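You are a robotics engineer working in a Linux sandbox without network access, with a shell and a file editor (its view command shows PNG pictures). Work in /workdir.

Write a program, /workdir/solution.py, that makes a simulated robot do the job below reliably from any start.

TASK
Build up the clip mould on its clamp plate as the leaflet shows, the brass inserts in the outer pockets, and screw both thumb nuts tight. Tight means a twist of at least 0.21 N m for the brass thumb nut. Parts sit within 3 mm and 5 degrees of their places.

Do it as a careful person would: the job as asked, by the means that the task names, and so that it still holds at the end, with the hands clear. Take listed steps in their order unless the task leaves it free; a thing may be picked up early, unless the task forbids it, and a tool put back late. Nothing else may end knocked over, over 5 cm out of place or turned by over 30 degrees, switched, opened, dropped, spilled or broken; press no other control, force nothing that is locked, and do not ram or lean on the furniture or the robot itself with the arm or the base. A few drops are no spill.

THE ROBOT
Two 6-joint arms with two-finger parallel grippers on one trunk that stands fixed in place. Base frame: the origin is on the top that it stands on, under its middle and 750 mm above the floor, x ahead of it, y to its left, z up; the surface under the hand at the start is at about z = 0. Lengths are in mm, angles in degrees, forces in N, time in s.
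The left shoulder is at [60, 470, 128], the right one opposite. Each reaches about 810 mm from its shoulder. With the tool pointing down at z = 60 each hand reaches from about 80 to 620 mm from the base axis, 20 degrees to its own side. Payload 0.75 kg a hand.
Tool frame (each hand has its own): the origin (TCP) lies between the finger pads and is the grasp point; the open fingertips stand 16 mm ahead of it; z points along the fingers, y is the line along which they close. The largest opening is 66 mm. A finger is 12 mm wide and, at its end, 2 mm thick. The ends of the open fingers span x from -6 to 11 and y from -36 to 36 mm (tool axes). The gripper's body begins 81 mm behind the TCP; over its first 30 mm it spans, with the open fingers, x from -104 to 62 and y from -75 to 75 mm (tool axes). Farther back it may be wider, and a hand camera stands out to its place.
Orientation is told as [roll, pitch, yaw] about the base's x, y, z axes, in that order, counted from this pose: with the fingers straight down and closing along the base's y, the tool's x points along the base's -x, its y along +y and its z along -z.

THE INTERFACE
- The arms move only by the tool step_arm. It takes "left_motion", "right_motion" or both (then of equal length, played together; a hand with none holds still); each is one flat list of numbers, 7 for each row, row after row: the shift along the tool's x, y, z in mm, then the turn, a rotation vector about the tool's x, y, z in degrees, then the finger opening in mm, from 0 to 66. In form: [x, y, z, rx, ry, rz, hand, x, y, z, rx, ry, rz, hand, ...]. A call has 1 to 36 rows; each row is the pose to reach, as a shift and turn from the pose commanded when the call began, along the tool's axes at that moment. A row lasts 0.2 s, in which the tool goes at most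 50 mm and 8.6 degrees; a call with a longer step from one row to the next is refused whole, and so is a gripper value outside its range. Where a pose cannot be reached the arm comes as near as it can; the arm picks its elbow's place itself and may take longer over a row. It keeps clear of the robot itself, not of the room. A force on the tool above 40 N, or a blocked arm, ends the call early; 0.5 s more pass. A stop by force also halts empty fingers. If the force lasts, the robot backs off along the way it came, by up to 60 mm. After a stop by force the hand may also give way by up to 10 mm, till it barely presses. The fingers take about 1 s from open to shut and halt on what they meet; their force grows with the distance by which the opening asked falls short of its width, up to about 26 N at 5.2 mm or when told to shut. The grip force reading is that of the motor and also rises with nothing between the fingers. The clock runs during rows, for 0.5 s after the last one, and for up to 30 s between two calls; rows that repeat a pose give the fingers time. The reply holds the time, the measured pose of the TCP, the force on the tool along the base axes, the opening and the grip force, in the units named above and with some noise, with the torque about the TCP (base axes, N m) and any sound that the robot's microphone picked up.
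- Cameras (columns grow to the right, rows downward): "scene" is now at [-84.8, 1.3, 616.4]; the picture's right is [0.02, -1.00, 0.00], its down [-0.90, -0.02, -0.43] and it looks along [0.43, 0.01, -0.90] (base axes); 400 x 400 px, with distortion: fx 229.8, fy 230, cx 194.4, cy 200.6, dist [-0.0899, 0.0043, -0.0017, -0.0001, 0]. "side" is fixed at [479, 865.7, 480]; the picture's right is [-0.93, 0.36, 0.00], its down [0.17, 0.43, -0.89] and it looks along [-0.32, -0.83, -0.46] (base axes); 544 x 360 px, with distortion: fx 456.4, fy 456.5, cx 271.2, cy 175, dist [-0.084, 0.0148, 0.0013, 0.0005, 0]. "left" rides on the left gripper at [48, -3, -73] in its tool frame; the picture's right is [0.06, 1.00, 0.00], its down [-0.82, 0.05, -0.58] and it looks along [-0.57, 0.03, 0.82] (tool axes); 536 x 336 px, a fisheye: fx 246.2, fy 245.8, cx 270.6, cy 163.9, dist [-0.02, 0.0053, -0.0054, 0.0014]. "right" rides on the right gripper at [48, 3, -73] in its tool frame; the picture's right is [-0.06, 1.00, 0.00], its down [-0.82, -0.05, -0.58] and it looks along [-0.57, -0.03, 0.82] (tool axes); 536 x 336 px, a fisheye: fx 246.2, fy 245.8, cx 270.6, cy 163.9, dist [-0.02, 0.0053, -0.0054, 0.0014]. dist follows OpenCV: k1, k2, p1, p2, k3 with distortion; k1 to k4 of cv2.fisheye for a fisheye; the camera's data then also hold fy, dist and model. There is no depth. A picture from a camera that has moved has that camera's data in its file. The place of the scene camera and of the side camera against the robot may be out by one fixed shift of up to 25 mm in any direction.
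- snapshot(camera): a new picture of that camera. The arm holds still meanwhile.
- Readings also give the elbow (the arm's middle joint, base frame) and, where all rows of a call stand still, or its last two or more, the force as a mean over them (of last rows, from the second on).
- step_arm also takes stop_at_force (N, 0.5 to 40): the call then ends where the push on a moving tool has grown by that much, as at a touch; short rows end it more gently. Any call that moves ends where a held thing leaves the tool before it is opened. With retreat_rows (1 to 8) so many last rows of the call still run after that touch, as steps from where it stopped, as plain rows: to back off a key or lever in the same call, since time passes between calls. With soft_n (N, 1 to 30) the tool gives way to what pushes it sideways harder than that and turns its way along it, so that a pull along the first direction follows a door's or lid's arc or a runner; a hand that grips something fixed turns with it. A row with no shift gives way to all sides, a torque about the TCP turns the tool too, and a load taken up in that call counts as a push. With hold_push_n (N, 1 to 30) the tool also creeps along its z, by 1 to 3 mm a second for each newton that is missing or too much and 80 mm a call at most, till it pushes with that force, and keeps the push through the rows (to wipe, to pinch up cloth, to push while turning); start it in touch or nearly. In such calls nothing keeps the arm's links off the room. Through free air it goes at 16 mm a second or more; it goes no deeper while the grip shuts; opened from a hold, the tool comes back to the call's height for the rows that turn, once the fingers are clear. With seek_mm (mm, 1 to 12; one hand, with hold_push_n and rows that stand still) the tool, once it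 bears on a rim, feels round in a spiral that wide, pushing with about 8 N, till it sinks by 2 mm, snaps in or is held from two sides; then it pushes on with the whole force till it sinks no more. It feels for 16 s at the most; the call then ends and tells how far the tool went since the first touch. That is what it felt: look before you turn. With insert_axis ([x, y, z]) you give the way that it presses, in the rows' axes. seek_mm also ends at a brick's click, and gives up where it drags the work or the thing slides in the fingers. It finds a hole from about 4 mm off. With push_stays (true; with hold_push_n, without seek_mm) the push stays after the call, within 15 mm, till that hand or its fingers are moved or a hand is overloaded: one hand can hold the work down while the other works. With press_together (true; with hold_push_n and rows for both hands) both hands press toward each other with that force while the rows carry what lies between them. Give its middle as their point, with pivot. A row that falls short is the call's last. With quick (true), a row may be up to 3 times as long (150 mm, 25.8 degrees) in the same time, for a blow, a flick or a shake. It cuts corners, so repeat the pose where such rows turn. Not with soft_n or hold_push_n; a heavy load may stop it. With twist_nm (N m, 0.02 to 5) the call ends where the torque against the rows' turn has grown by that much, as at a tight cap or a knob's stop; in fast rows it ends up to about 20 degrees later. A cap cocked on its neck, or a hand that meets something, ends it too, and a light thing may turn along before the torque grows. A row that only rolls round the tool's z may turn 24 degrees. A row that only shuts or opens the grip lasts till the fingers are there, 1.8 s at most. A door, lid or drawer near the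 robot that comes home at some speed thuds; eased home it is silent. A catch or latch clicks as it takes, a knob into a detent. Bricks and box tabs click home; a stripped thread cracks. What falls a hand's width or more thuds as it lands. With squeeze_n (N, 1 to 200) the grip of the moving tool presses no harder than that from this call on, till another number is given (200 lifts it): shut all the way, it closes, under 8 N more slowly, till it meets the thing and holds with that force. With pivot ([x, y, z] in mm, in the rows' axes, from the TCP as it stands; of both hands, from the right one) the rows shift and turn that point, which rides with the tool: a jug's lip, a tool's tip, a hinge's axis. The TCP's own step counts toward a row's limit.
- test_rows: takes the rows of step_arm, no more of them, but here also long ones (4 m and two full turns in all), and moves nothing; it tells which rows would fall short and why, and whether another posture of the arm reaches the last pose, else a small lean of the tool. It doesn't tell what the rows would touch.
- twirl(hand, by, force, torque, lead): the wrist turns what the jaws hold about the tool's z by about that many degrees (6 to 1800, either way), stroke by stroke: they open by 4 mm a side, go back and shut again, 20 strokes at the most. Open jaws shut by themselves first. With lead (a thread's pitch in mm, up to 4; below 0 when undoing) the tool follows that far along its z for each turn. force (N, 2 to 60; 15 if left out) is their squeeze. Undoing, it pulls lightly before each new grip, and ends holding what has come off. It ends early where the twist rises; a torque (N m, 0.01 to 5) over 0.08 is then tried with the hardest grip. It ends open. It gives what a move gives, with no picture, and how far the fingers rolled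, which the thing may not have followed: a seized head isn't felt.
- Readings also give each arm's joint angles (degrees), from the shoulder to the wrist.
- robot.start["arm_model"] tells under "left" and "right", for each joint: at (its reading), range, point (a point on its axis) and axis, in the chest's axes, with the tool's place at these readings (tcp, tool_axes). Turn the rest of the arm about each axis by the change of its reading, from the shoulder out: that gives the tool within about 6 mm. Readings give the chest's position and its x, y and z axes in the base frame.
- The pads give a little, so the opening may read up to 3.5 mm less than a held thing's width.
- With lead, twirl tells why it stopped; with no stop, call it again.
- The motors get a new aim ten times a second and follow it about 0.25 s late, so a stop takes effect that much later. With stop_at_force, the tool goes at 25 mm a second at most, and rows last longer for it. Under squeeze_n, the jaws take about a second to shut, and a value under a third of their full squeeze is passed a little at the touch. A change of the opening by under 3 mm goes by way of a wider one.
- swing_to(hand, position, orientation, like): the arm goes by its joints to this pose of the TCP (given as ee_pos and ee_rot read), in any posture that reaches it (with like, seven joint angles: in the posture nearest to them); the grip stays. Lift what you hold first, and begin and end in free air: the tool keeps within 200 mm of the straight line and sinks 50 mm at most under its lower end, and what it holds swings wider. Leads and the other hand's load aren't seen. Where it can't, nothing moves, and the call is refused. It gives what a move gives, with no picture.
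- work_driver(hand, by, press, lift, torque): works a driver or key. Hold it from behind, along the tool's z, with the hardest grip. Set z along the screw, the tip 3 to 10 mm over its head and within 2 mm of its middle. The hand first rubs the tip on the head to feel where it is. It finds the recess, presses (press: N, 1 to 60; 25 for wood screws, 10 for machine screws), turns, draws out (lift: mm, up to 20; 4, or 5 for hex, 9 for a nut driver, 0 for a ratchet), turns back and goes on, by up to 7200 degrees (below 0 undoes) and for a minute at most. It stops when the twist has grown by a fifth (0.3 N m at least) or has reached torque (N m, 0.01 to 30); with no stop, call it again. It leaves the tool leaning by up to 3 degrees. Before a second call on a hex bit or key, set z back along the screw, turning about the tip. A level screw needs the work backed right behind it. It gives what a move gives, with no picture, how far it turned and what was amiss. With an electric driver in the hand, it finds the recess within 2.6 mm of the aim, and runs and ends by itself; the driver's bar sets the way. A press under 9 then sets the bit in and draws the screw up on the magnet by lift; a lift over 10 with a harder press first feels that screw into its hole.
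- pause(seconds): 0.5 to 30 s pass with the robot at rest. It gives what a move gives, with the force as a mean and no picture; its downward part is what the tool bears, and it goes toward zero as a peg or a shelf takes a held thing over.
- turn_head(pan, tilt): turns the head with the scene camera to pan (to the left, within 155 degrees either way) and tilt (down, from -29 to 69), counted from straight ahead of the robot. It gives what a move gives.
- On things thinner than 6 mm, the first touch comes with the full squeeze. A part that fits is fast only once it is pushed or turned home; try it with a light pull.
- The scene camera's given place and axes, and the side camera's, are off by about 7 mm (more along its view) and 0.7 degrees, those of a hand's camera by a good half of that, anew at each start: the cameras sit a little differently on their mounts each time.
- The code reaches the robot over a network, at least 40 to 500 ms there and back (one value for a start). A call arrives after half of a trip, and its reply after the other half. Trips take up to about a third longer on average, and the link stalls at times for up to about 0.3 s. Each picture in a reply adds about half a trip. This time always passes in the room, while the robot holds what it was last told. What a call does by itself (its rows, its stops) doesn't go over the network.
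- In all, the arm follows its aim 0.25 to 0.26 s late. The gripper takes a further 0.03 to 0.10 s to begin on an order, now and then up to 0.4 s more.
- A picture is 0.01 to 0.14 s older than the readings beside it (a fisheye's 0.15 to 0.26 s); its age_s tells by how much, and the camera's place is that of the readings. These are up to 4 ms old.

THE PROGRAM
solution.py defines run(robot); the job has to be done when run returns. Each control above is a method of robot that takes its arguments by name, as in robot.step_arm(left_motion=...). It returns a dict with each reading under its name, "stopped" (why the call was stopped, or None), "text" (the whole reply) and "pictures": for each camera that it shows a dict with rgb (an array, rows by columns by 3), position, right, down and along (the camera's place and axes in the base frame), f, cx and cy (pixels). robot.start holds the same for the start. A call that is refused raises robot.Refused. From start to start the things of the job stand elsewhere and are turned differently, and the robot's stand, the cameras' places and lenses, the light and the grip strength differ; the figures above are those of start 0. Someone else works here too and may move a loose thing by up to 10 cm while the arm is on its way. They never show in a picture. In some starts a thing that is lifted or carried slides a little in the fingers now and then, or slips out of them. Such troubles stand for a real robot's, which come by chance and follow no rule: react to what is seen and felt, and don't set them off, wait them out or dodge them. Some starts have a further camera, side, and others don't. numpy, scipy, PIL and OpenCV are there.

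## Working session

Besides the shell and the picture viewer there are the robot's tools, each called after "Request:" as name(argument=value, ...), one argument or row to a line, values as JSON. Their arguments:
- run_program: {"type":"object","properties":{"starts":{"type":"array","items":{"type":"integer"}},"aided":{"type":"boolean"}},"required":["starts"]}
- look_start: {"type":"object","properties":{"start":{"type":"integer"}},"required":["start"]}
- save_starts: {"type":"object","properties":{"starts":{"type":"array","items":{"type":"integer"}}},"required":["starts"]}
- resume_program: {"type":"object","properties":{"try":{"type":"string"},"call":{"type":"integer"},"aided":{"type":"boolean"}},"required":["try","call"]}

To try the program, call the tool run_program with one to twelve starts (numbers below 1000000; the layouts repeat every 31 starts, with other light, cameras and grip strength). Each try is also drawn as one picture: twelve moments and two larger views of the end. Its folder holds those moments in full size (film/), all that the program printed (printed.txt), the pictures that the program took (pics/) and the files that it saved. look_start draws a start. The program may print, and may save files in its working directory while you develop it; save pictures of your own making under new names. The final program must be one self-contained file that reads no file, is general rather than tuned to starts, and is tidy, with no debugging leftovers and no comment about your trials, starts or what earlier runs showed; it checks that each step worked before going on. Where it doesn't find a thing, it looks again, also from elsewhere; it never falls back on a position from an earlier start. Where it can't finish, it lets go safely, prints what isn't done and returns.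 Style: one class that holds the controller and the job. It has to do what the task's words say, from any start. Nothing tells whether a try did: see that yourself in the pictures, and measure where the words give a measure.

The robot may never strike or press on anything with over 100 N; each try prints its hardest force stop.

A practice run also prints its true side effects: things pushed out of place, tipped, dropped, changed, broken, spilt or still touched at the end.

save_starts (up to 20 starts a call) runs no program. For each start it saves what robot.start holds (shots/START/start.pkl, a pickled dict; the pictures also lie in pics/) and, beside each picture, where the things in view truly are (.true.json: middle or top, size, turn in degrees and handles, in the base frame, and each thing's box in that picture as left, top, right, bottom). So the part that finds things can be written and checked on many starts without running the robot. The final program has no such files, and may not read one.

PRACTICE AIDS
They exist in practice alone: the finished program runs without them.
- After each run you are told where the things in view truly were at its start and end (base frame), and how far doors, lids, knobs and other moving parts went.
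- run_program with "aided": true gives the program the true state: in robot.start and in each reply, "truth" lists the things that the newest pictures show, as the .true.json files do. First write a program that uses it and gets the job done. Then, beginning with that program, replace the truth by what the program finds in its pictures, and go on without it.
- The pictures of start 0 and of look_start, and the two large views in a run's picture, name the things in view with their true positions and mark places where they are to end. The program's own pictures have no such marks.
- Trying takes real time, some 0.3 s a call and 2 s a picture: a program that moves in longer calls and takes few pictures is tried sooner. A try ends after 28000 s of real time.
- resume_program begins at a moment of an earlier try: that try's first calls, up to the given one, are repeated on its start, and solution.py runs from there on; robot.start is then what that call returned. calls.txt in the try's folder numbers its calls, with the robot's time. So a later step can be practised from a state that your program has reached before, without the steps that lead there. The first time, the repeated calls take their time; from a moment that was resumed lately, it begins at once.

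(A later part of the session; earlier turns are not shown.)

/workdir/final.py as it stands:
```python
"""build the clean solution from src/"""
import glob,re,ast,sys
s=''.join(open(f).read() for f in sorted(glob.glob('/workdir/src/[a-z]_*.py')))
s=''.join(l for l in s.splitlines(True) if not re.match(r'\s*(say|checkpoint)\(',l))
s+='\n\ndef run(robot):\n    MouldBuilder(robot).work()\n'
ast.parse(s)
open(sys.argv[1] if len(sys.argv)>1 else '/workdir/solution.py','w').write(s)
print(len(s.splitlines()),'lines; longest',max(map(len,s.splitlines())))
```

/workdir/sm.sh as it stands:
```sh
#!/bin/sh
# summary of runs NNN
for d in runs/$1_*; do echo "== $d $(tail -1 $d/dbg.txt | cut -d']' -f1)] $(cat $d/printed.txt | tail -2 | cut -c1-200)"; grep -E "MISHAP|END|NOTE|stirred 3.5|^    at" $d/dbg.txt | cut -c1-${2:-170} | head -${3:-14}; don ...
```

```bash
cd /workdir && sed -n 621,970p src/z_job.py
```

```text
        say('gripping at', twist(inverse(grasp()) @ self.tool(arm)))
        off = twist(inverse(self.tool(arm)) @ grasp()) * (1, 0, 1, 0, 1, 0)
        self.forget(thing)
        self.set_jaws(arm, 0, squeeze_n=200)
        say('opening', arm.opening, plan.grip.width)
        if abs(arm.opening + 1.5 - plan.grip.width) > 4:
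            self.set_jaws(arm, plan.grip.opening)
            raise RuntimeError("the fingers have missed it")
        T = inverse(arm.mount) @ pose(off[:3], off[3:]) @ inverse(plan.grip.T)
        arm.held = Record(kind=part, width=plan.grip.width, opening=arm.opening, seat=plan.seat,
                          T=T, first=T, share=0.8, seen=False, mishaps=0)
        self.move(arm, lifted(grasp(), 25), 10, hold=3)
        self.check_held(arm, self.look(arm))

    def holds(self, arm):
        return bool(arm.held) and arm.opening > 2.5

    def check_held(self, arm, view):
        if not self.holds(arm):
            raise RuntimeError("it has slipped out")
        self.sight_held(arm, view)
        if not arm.held.seen or abs(arm.opening - arm.held.opening) > 2.25:
            raise RuntimeError("it is not between the fingers as it should be")

    # ------------------------------------------------------------ putting a part in

    def carrying(self, arm, place):
        """The tool's pose that puts the held part at place."""
        return place @ inverse(self.mount(arm) @ arm.held.T)

    def offset(self, arm, seat):
        """Where the held part is, as seen from its seat."""
        return twist(inverse(seat) @ self.camera(arm) @ arm.held.T)

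    def deliver(self, arm):
        """Seats the held part, or sets it down for a hand or a grip that suits the seat better."""
        part, seat = arm.held.kind, arm.held.seat
        grip = Record(T=self.carrying(arm, pose()), width=arm.held.width)
        (cost, turn), taker = self.seating(arm, part, grip, seat), self.best_seating(part, seat)
        say('held', twist(grip.T @ inverse(DOWN)), f'seating {cost:.1f} turn {turn} best {taker.cost:.1f}', taker.arm.name)
        if cost > taker.cost + RELAY + 2 or arm.held.mishaps > 1:
            self.set_down(arm, [(taker.arm, taker.grip)])
            return
        for _ in range(2):
            if self.fit_part(arm, seat, turn):
                felt_in = arm.held.seen
                self.release(arm)
                self.inspect(arm, part, seat, felt_in)
                return
        raise RuntimeError("it does not go in")

    def set_down(self, arm, takers):
        """Leaves the held part on the table, as upright as the grip allows."""
        part = arm.held.kind
        stance, rest = landing(part, self.carrying(arm, pose()))
        if stance.quarters and takers:
            takers = [(other, grip) for other in self.arms for grip in grips(stance)
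                      if landing(part, grip.T)[0].quarters < stance.quarters]
        place = self.free_place(arm, stance, rest, takers) @ rest
        self.travel(arm, self.carrying(arm, lifted(place, 70)))
        arm.held.seen, arm.held.opening = True, arm.opening
        self.check_held(arm, self.look(arm))
        self.move(arm, self.carrying(arm, lifted(place, 6)), 12)
        self.settle(arm, leaned(arm.chain, self.carrying(arm, lifted(place, 6)), LONGEST_REACH), (0, 0, TIP_Z), (3, 3, 1))
        self.move(arm, self.carrying(arm, lifted(place, -3)), 3, free=False)
        say('set down', self.offset(arm, place))
        place = self.camera(arm) @ arm.held.T @ inverse(rest)
        self.release(arm)
        self.things.append(Record(kind=part, stance=stance, T=upright(*place[:2, 3], 0, yaw_of(place)),
                                  distance=250, misses=[]))

    def bearing_down(self, arm, depth):
        """The aim that has the shoulder press the tool down, and leaves the other joints at ease."""
        (sag, play), J = self.band(arm, arm.q), self.kinematics(arm)(arm.q)[1]
        arm.way = np.array([0, 1, 0, 0, 0, 0.0])
        return arm.q + sag + arm.way * (play + depth / abs(J[2, 1]))

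    def stir(self, arm, size, turn):
        """Bears down, and rubs the held part about by the waist and the wrist."""
        across, play = np.linalg.norm(self.kinematics(arm)(arm.q)[1][:2], axis=0), self.band(arm, arm.q)[1]
        share = np.arange(1, 29) / 28
        swell = np.minimum(0.35 + share, 1)
        angle = 2 * np.pi * 4 * share
        aims = np.tile(self.bearing_down(arm, 2.5 + size), (30, 1))
        aims[:28, 0] += np.sin(angle) * (play[0] + swell * 2 * size / across[0])
        aims[:28, 4] += np.cos(angle * 1.25) * (play[4] + swell * size / across[4])
        aims[:28, 5] += np.sin(angle * 0.75) * (play[5] + swell * turn)
        self.send(arm, aims)

    def lower(self, arm, seat):
        """Lowers the held part on to its seat, and feels it in wherever it catches."""
        part = arm.held.kind
        for z in [catch - seat[2, 3] for catch in part.catches]:
            if self.offset(arm, seat)[2] > z + 8:
                self.move(arm, self.carrying(arm, lifted(seat, z + 2)), 8)
            self.move(arm, self.carrying(arm, lifted(seat, z - 4)), 3, free=False)
            say('at', z, self.offset(arm, seat))
            for size in (1.5, 2.5, 3.5):
                if self.offset(arm, seat)[2] > z - 2.75:
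                    self.stir(arm, size, 0 if part.round else 0.4 * size)
                    say('  stirred', size, self.offset(arm, seat))
            if self.offset(arm, seat)[2] > z - 2.75:
                return False
        self.move(arm, self.carrying(arm, lifted(seat, -4)), 6, free=False)
        say('down', self.offset(arm, seat))
        return True

    def fit_part(self, arm, seat_at, turn):
        """Lines the held part up over its seat and lowers it; lifts it again if it does not get there."""
        part = arm.held.kind

        def seat(z=0.0):
            return lifted(self.place(MOULD) @ upright(*seat_at, turn), z)

        def observe():
            view = self.look(arm)
            self.check_held(arm, view)
            seen = self.sight_mould(arm, view)
            say('seen', seen, self.offset(arm, seat()))
            return seen

        top, hides_mould = part.catches[0] - seat_at[2], part.size[0] > 80
        high = max(top + 15, 70 - seat_at[2])
        hovers = [leaned(arm.chain, self.carrying(arm, seat(high) @ pose((0, side, 0))))
                  for side in ((-100, 100, -75, 75) if hides_mould else (0,))]
        self.travel(arm, min(hovers, key=lambda T: self.effort(arm, T, arm.opening)))
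        if not observe():
            self.calibrate(arm, 1)
            self.travel(arm, self.carrying(arm, seat(high)))
        if hides_mould:
            self.move(arm, self.carrying(arm, seat(high)))
        self.move(arm, self.carrying(arm, seat(top + 6)), 8, hold=3)
        observe()
        self.settle(arm, self.carrying(arm, seat(top + 6)), (self.mount(arm) @ arm.held.T)[:3, 3], (0.8, 4, 0.7), 3)
        say('settled', self.offset(arm, seat()))
        down = self.lower(arm, seat())
        arm.held.seen = False
        if down:
            view = self.look(arm)
            self.sight_held(arm, view, 0.45 if self.offset(arm, seat())[2] < 1.7 else 1.0)
            if not hides_mould:
                self.sight_mould(arm, view)
            say('seen', arm.held.seen, self.offset(arm, seat()))
            limit = min(part.catches[-1] - seat_at[2] - 2, part.size[2] / 2, 5) if arm.held.seen else 1.7
            if self.offset(arm, seat())[2] < limit and abs(arm.opening - arm.held.opening) < 2.25:
                return True
        self.relax(arm)
        self.move(arm, lifted(self.tool(arm), top + 12 - self.offset(arm, seat())[2]), 8)
        return False

    def release(self, arm):
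        self.relax(arm)
        self.set_jaws(arm, arm.opening + 11)
        arm.held = None
        self.rise(arm)

    def inspect(self, arm, part, seat, felt_in=False):
        """Looks whether a part sits in a seat, and ticks that off; a part that hangs above it goes back on the map."""
        hanging = []
        for z, turn in ((None, 0), (180, 40), (180, -40)):
            if z:
                self.travel(arm, self.viewpoint(arm, moved(self.place(MOULD), seat)[:2], z, turn))
            view = self.look(arm)
            self.sight_mould(arm, view, [(part.shape, self.place(MOULD) @ pose(seat))])
            mould = inverse(view.T) @ self.place(MOULD)
            fits = [locate(view, part.shape, mould @ pose((*seat[:2], level)), (1, 1, 1.5, 1.5, 1.5, 0.01 if part.round else 2),
                           [(self.mould, mould)]) for level in (seat[2], *part.catches)]
            found = max(fits, key=lambda result: result.share - 0.3 * result.rms + 0.05 * (result is fits[0]))
            off = twist(inverse(mould @ pose(seat)) @ found.T)
            say('inspect', part.name, f'{found.share:.2f} {found.count:.0f}', off)
            if found.share > 0.6 and found.count > 12:
                if np.linalg.norm(off[:3]) < 3 and np.linalg.norm(off[3:]) < 4.5:
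                    return self.tick_off(part, seat)
                hanging.append((found.share, *off))
        if len(hanging) > felt_in and max(hanging)[0] > 0.6 + 0.15 * felt_in:
            _, x, y, z, roll, pitch, yaw = max(hanging)
            stance = stance_of(part, pose((0, 0, seat[2] + z), (roll, pitch, 0)), part.size + (0, 0, seat[2] + z), 360)
            T = self.place(MOULD) @ upright(seat[0] + x, seat[1] + y, 0, yaw)
            self.things.append(Record(kind=part, stance=stance, T=T, distance=0, misses=[]))
        elif felt_in:
            self.tick_off(part, seat)

    def tick_off(self, part, seat):
        self.open_seats[part.name].remove(seat)
        if part is not NUT:
            self.built = self.built + shifted(part.items, seat)
            self.mould = model(self.built)

    def recover(self, arm, part):
        """Gets the hand up and clear after a mishap, and looks whether a part that it lost fell into its seat."""
        if arm.held:
            arm.held.mishaps += 1
            self.set_jaws(arm, 0)
            if not self.holds(arm):
                self.last_seen[part.name] = self.tool(arm)[:2, 3]
                self.gone_missing.add(part.name)
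                arm.held = None
                self.set_jaws(arm, part.size[:2].max() + 10)
        here = self.tool(arm)
        self.rise(arm)
        for seat in list(self.open_seats[part.name]):
            if not arm.held and apart(here, self.place(MOULD) @ pose(seat)) < 30:
                self.inspect(arm, part, seat)

    def persist(self, step, recover, tries):
        """Repeats a step till it tells of success, and recovers from each mishap before it goes on."""
        mishap = None
        for _ in range(tries):
            try:
                if mishap:
                    mishap = None
                    recover()
                if step():
                    return
            except (RuntimeError, self.robot.Refused) as error:
                mishap = error
                say('MISHAP', repr(error))
        raise RuntimeError(mishap or "it would not work")

    def add(self, part):
        """Puts one more part of a kind into the mould."""
        seats = self.open_seats[part.name]
        wanted = len(seats)

        def step():
            if len(seats) == wanted:
                if not self.arm.held:
                    self.fetch(part)
                self.deliver(self.arm)
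            return len(seats) < wanted

        self.persist(step, lambda: self.recover(self.arm, part), 16)

    # ------------------------------------------------------------ the nuts

    def over_nut(self, arm, x):
        """Rolls the open hand back over the nut at x, measures how high that stands, and centres on it."""
        self.roll(arm, -160 + arm.side * arm.q[5])
        view, expected = self.look(arm), pose((x, 0, self.loose_nuts[x]))
        self.sight_mould(arm, view, [(NUT.shape, self.place(MOULD) @ expected)])
        mould = inverse(view.T) @ self.place(MOULD)
        found = locate(view, NUT.shape, mould @ expected, (0.5, 0.5, 3, 1, 1, 0.01))
        if found.share > 0.5:
            self.loose_nuts[x] = (inverse(mould) @ found.T)[2, 3]
        say('nut', twist(inverse(mould) @ found.T), f'{found.share:.2f}')
        self.settle(arm, self.nut_grip(arm, x), (0, 0, 10), (1, 1.5, 1), 4)

    def nut_grip(self, arm, x):
        at = moved(self.place(MOULD), (x, 0, self.loose_nuts[x] + NUT.tips + TIP_Z))
        return upright(*at, yaw_of(self.tool(arm)) + 180) @ DOWN

    def tighten(self, arm):
        """Turns a nut that is almost down in small steps; tells whether it has become tight."""
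        twists = [0.0, 0.0]
        while (-arm.side * arm.q[5] < 155 and np.mean(twists[-2:]) < TIGHT and twists[-1] < TIGHT + 0.08
               and sum(t > 0.15 for t in twists) < 24):
            twists.append(self.roll(arm, 9 if len(twists) > 4 and max(twists[-2:]) < 0.12 else 3))
        say('twists', np.array(twists[2:]))
        self.roll(arm, arm.side * (arm.aim[5] - arm.q[5]))
        return np.sort(twists)[-2:].mean() > TIGHT - 0.05 or max(twists) > TIGHT + 0.08

    def screw_down(self, x):
        """Runs the nut down the stud at x stroke by stroke; tells whether it has got tight."""
        stud = moved(self.place(MOULD), (x, 0, 0))[:2]
        arm = self.nearest_arm(stud)
        self.use(arm)
        arm.jaws = 40.0
        above = self.viewpoint(arm, stud, TRAVEL_Z, 0)
        above[:2, 3] = stud
        self.travel(arm, above)
        self.sight_mould(arm, self.look(arm), [(NUT.shape, self.place(MOULD) @ pose((x, 0, self.loose_nuts[x])))])
        self.move(arm, lifted(self.nut_grip(arm, x), 2), 10)
        tight, strokes = False, 0
        while not tight and strokes < 14:
            strokes += 1
            self.over_nut(arm, x)
            z = self.loose_nuts[x]
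            self.set_jaws(arm, 0, squeeze_n=200 if z < NUT_SEAT + 2 else 10)
            if z < NUT_SEAT + 2:
                tight = self.tighten(arm)
            else:
                if z > THREAD_START - 2:
                    self.send(arm, [self.bearing_down(arm, 2.0)] * 2)
                self.roll(arm, 315)
                say('stroke', self.reply[arm.name + "_ft_torque"][2], arm.opening)
            self.relax(arm)
            self.set_jaws(arm, 40)
            self.loose_nuts[x] = max(z - 0.87 * PITCH, NUT_SEAT)
        self.rise(arm)
        return tight

    def back_off(self):
        self.set_jaws(self.arm, max(self.arm.jaws, 40))
        self.rise(self.arm)

    # ------------------------------------------------------------ the job

    def explore(self):
        self.find_mould()
        for arm in sorted(self.arms, key=lambda arm: arm is not self.nearest_arm(self.state[MOULD][:2])):
            self.calibrate(arm)
        self.survey(self.all_found, SURVEY, 290)
        say('things', [(t.kind.name, *t.T[:2, 3].round().tolist()) for t in self.things])
        checkpoint(self, 'map')
        return True

    def assemble(self):
        for part in ORDER:
            while self.open_seats[part.name]:
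                say('=====', part.name)
                self.add(part)
                checkpoint(self, f'{part.name.split()[0]}{len(self.open_seats[part.name])}')
        for x in list(self.loose_nuts):
            say('===== screw', x)
            self.persist(lambda: self.screw_down(x), self.back_off, 3)
            del self.loose_nuts[x]

    def put_away(self):
        """Stands whatever is still in the hand on a free place of the table."""
        if self.holds(self.arm):
            self.set_down(self.arm, [])
        self.arm.held = None
        return True

    def clear_hands(self):
        for arm in sorted(self.arms, key=lambda arm: arm is not self.arm):
            self.arm = arm
            self.park(arm)
        return True

    def attempt(self, step, tries=3):
        self.persist(step, lambda: self.rise(self.arm), tries)

    def work(self):
        """Does the job; where it cannot, it lets go safely and tells what is left."""
        try:
            self.attempt(self.explore)
            self.assemble()
            print("The mould is built up and both thumb nuts are tight.")
        except (RuntimeError, LookupError) as error:
            left = [f"{len(seats)} x {name}" for name, seats in self.open_seats.items() if seats]
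            print(f"Gave up: {error}. Not in place: {', '.join(left) or 'nothing'}. "
                  f"Thumb nuts not tight: {len(self.loose_nuts)}.")
            say('END', repr(error))
        for step in (self.put_away, self.clear_hands):
            try:
                self.attempt(step)
            except RuntimeError as error:
                print(f"The hands may not be clear: {error}.")
```

```bash
cd /workdir && python final.py && grep -nE "say\(|checkpoint|Spy|pickle|open\(" solution.py | head; ./sm.sh 028 150 40 | grep -v "^    at" | head -150
```

```text
1825 lines; longest 142
== runs/028_start0     at ['work', 'assemble', 'add', 'add', 'persist', 'step', 'fetch'] Gave up: it is nowhere to be seen. Not in place: 1 x locating ring, 2 x washer, 2 x thumb nut. Thumb nuts not tight: 2.
[94 438s 60c] NOTE heard thud
[94 438s 60c] MISHAP RuntimeError('dropped')
[186 787s 111c] NOTE heard thud
[186 787s 111c] MISHAP RuntimeError('dropped')
[294 1175s 148c] NOTE heard thud
[294 1175s 148c] MISHAP RuntimeError('dropped')
[306 1219s 154c] MISHAP RuntimeError('stopped in row 9 (right hand): the held thing left the tool; the commanded pose is now the measured one')
[318 1274s 165c] MISHAP RuntimeError('stopped in row 6 (right hand): the held thing left the tool; the commanded pose is now the measured one')
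[402 1556s 201c] MISHAP RuntimeError('dropped')
[438 1658s 208c] NOTE heard thud
[438 1658s 208c] MISHAP RuntimeError('dropped')
[513 1829s 224c] END LookupError('it is nowhere to be seen')
== runs/028_start1  0.22 0.21 0.23 0.28 0.37 0.43] The mould is built up and both thumb nuts are tight.
[175 746s 88c] NOTE heard thud
[175 746s 88c] MISHAP RuntimeError('dropped')
[232 975s 117c] NOTE heard thud
[232 975s 117c] MISHAP RuntimeError('dropped')
[244 1027s 128c] MISHAP RuntimeError('stopped in row 7 (left hand): the held thing left the tool; the commanded pose is now the measured one')
[289 1198s 145c] MISHAP RuntimeError('dropped')
[342 1447s 187c] NOTE heard thud
[342 1447s 187c] MISHAP RuntimeError('dropped')
[366 1541s 197c]   stirred 3.5 [-7.69 -3.5  11.66 -2.21  1.59 -0.26]
[388 1609s 207c] MISHAP RuntimeError('it is not where it was')
[428 1744s 233c] NOTE heard thud
[428 1744s 233c] MISHAP RuntimeError('dropped')
[470 1894s 254c] MISHAP RuntimeError('stopped in row 2 (left hand): the force on the tool passed its limit at 40 N (the readings are from after the st
[519 2023s 260c] NOTE heard thud
[519 2023s 260c] MISHAP RuntimeError('dropped')
[555 2135s 269c] NOTE heard thud
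[555 2135s 269c] MISHAP RuntimeError('dropped')
[664 2403s 286c] NOTE heard thud
[664 2403s 286c] MISHAP RuntimeError('dropped')
== runs/028_start14 [1003 2989s 263c] The mould is built up and both thumb nuts are tight.
[112 503s 70c] MISHAP RuntimeError('it is not where it was')
[124 571s 82c] MISHAP RuntimeError('dropped')
[190 776s 114c] NOTE heard thud
[190 776s 114c] MISHAP RuntimeError('dropped')
[351 1344s 178c] NOTE heard thud
[351 1344s 178c] MISHAP RuntimeError('dropped')
[460 1662s 209c] NOTE heard thud
[460 1662s 209c] MISHAP RuntimeError('dropped')
[500 1757s 218c] NOTE left hand out of reach, approached as far as the arm can row 2 (row 2: the arm can't take that pose from this posture; short by 
[500 1757s 218c] MISHAP RuntimeError('left hand out of reach, approached as far as the arm can')
[505 1767s 219c] NOTE left hand out of reach, approached as far as the arm can row 2 (row 2: the arm can't take that pose from this posture; short by 
[505 1767s 219c] MISHAP RuntimeError('left hand out of reach, approached as far as the arm can')
[510 1778s 221c] NOTE left hand out of reach, approached as far as the arm can row 2 (row 2: the arm can't take that pose from this posture; short by 
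[510 1778s 221c] MISHAP RuntimeError('left hand out of reach, approached as far as the arm can')
[515 1790s 222c] NOTE left hand out of reach, approached as far as the arm can row 2 (row 2: the arm can't take that pose from this posture; short by 
[515 1790s 222c] MISHAP RuntimeError('left hand out of reach, approached as far as the arm can')
[520 1802s 224c] NOTE left hand out of reach, approached as far as the arm can row 2 (row 2: the arm can't take that pose from this posture; short by 
[520 1802s 224c] MISHAP RuntimeError('left hand out of reach, approached as far as the arm can')
[525 1812s 225c] NOTE left hand out of reach, approached as far as the arm can row 2 (row 2: the arm can't take that pose from this posture; short by 
[525 1812s 225c] MISHAP RuntimeError('left hand out of reach, approached as far as the arm can')
[530 1823s 226c] NOTE left hand out of reach, approached as far as the arm can row 2 (row 2: the arm can't take that pose from this posture; short by 
[530 1823s 226c] MISHAP RuntimeError('left hand out of reach, approached as far as the arm can')
[535 1835s 227c] NOTE left hand out of reach, approached as far as the arm can row 2 (row 2: the arm can't take that pose from this posture; short by 
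[535 1835s 227c] MISHAP RuntimeError('left hand out of reach, approached as far as the arm can')
[540 1847s 229c] NOTE left hand out of reach, approached as far as the arm can row 2 (row 2: the arm can't take that pose from this posture; short by 
[540 1847s 229c] MISHAP RuntimeError('left hand out of reach, approached as far as the arm can')
== runs/028_start17     at ['work', 'assemble', 'add', 'add', 'persist'] Gave up: it is not where it was. Not in place: 1 x spring, 1 x core plate, 2 x brass insert, 2 x black insert, 1 x cover plate, 1 x sprue bush, 1 x locating ring, 2 x washer, 2 x thumb nut. Thumb nuts
[122 578s 83c] NOTE heard thud
[122 578s 83c] MISHAP RuntimeError('dropped')
[178 898s 150c] MISHAP RuntimeError('it is not where it was')
[207 1120s 210c] MISHAP RuntimeError('it is not where it was')
[236 1368s 265c] MISHAP RuntimeError('it is not where it was')
[265 1565s 319c] MISHAP RuntimeError('it is not where it was')
[294 1769s 389c] MISHAP RuntimeError('it is not where it was')
[323 1940s 453c] MISHAP RuntimeError('it is not where it was')
[352 2125s 520c] MISHAP RuntimeError('it is not where it was')
[381 2286s 584c] MISHAP RuntimeError('it is not where it was')
[410 2458s 651c] MISHAP RuntimeError('it is not where it was')
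[477 2843s 789c] MISHAP RuntimeError('it is not where it was')
[506 2995s 842c] MISHAP RuntimeError('it is not where it was')
[535 3147s 898c] MISHAP RuntimeError('it is not where it was')
[564 3307s 956c] MISHAP RuntimeError('it is not where it was')
[593 3466s 1013c] MISHAP RuntimeError('it is not where it was')
[622 3633s 1064c] MISHAP RuntimeError('it is not where it was')
[651 3793s 1124c] MISHAP RuntimeError('it is not where it was')
[651 3793s 1124c] END RuntimeError(RuntimeError('it is not where it was'))
== runs/028_start26     at ['work', 'assemble', 'add', 'add', 'persist'] Gave up: it is not where it was. Not in place: 1 x washer, 2 x thumb nut. Thumb nuts not tight: 2.
[50 288s 43c] NOTE heard thud
[50 288s 43c] MISHAP RuntimeError('dropped')
[111 596s 102c] MISHAP RuntimeError('dropped')
[277 1144s 155c] MISHAP RuntimeError('dropped')
[326 1348s 183c] NOTE heard thud
[326 1348s 183c] MISHAP RuntimeError('dropped')
[373 1495s 198c] MISHAP RuntimeError('dropped')
[410 1599s 214c] NOTE heard thud
[410 1599s 214c] MISHAP RuntimeError('dropped')
[469 1743s 228c] NOTE heard thud
[469 1743s 228c] MISHAP RuntimeError('dropped')
[503 1825s 237c] NOTE heard thud
[503 1825s 237c] MISHAP RuntimeError('dropped')
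[533 1892s 242c] MISHAP RuntimeError('it is not where it was')
[597 2058s 256c] MISHAP RuntimeError('it is not where it was')
[606 2087s 260c] MISHAP RuntimeError('it is not where it was')
[670 2241s 274c] MISHAP RuntimeError('it is not where it was')
[679 2266s 278c] MISHAP RuntimeError('it is not where it was')
[688 2292s 281c] MISHAP RuntimeError('it is not where it was')
[752 2456s 297c] MISHAP RuntimeError('it is not where it was')
[816 2627s 311c] MISHAP RuntimeError('it is not where it was')
[825 2655s 315c] MISHAP RuntimeError('it is not where it was')
[889 2825s 328c] MISHAP RuntimeError('it is not where it was')
== runs/028_start27 [905 3252s 292c] The mould is built up and both thumb nuts are tight.
[53 327s 48c] MISHAP RuntimeError('dropped')
[153 714s 89c] NOTE heard thud
[153 714s 89c] MISHAP RuntimeError('dropped')
[202 976s 138c] NOTE heard thud
[202 976s 138c] MISHAP RuntimeError('dropped')
[214 1047s 154c] MISHAP RuntimeError('it is not where it was')
[319 1430s 186c] NOTE heard thud
[319 1430s 186c] MISHAP RuntimeError('dropped')
[399 1688s 214c] NOTE heard thud
[399 1688s 214c] MISHAP RuntimeError('dropped')
[524 2105s 269c] MISHAP RuntimeError('dropped')
[594 2290s 280c] MISHAP RuntimeError('it is not where it was')
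== runs/028_start28     at ['persist', 'put_away', 'set_down', 'travel'] Gave up: a place is out of reach. Not in place: 1 x sprue bush, 1 x locating ring, 2 x washer, 2 x thumb nut. Thumb nuts not tight: 2.
The hands may not be clear: a place is out of reach.
[54 337s 54c] MISHAP RuntimeError('dropped')
[102 493s 73c] NOTE heard thud
[102 493s 73c] MISHAP RuntimeError('dropped')
[206 827s 114c] NOTE heard thud
[206 827s 114c] MISHAP RuntimeError('dropped')
[258 1093s 176c] MISHAP RuntimeError('it is not where it was')
[265 1156s 190c] MISHAP RuntimeError('it is not where it was')
[272 1202s 202c] MISHAP RuntimeError('it is not where it was')
[279 1261s 215c] MISHAP RuntimeError('it is not where it was')
[306 1385s 237c] MISHAP RuntimeError('it is not where it was')
[424 1739s 284c] NOTE heard thud
[424 1739s 284c] MISHAP RuntimeError('dropped')
[503 1959s 312c] NOTE heard thud
[503 1959s 312c] MISHAP RuntimeError('dropped')
[549 2089s 330c] MISHAP RuntimeError('stopped in row 2 (right hand): the force on the tool passed its limit at 40 N (the readings are from after the s
[576 2153s 334c] NOTE heard thud
[576 2153s 334c] MISHAP RuntimeError('dropped')
[600 2207s 343c] MISHAP RuntimeError('a place is out of reach')
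[602 2212s 343c] NOTE right hand out of reach, approached as far as the arm can row 3 (row 3: the arm can't take that pose from this posture; short by
[602 2212s 343c] MISHAP RuntimeError('right hand out of reach, approached as far as the arm can')
[604 2217s 345c] MISHAP RuntimeError('a place is out of reach')
[606 2224s 347c] MISHAP RuntimeError('a place is out of reach')
[608 2230s 349c] MISHAP RuntimeError('a place is out of reach')
== runs/028_start29  0.26 0.3  0.35 0.43] The mould is built up and both thumb nuts are tight.
[130 623s 82c] MISHAP RuntimeError('it is not where it was')
[164 780s 104c] NOTE heard thud
[164 780s 104c] MISHAP RuntimeError('dropped')
[311 1314s 147c] NOTE heard thud
[311 1314s 147c] MISHAP RuntimeError('dropped')
[371 1510s 162c] NOTE heard thud
[371 1510s 162c] MISHAP RuntimeError('dropped')
```

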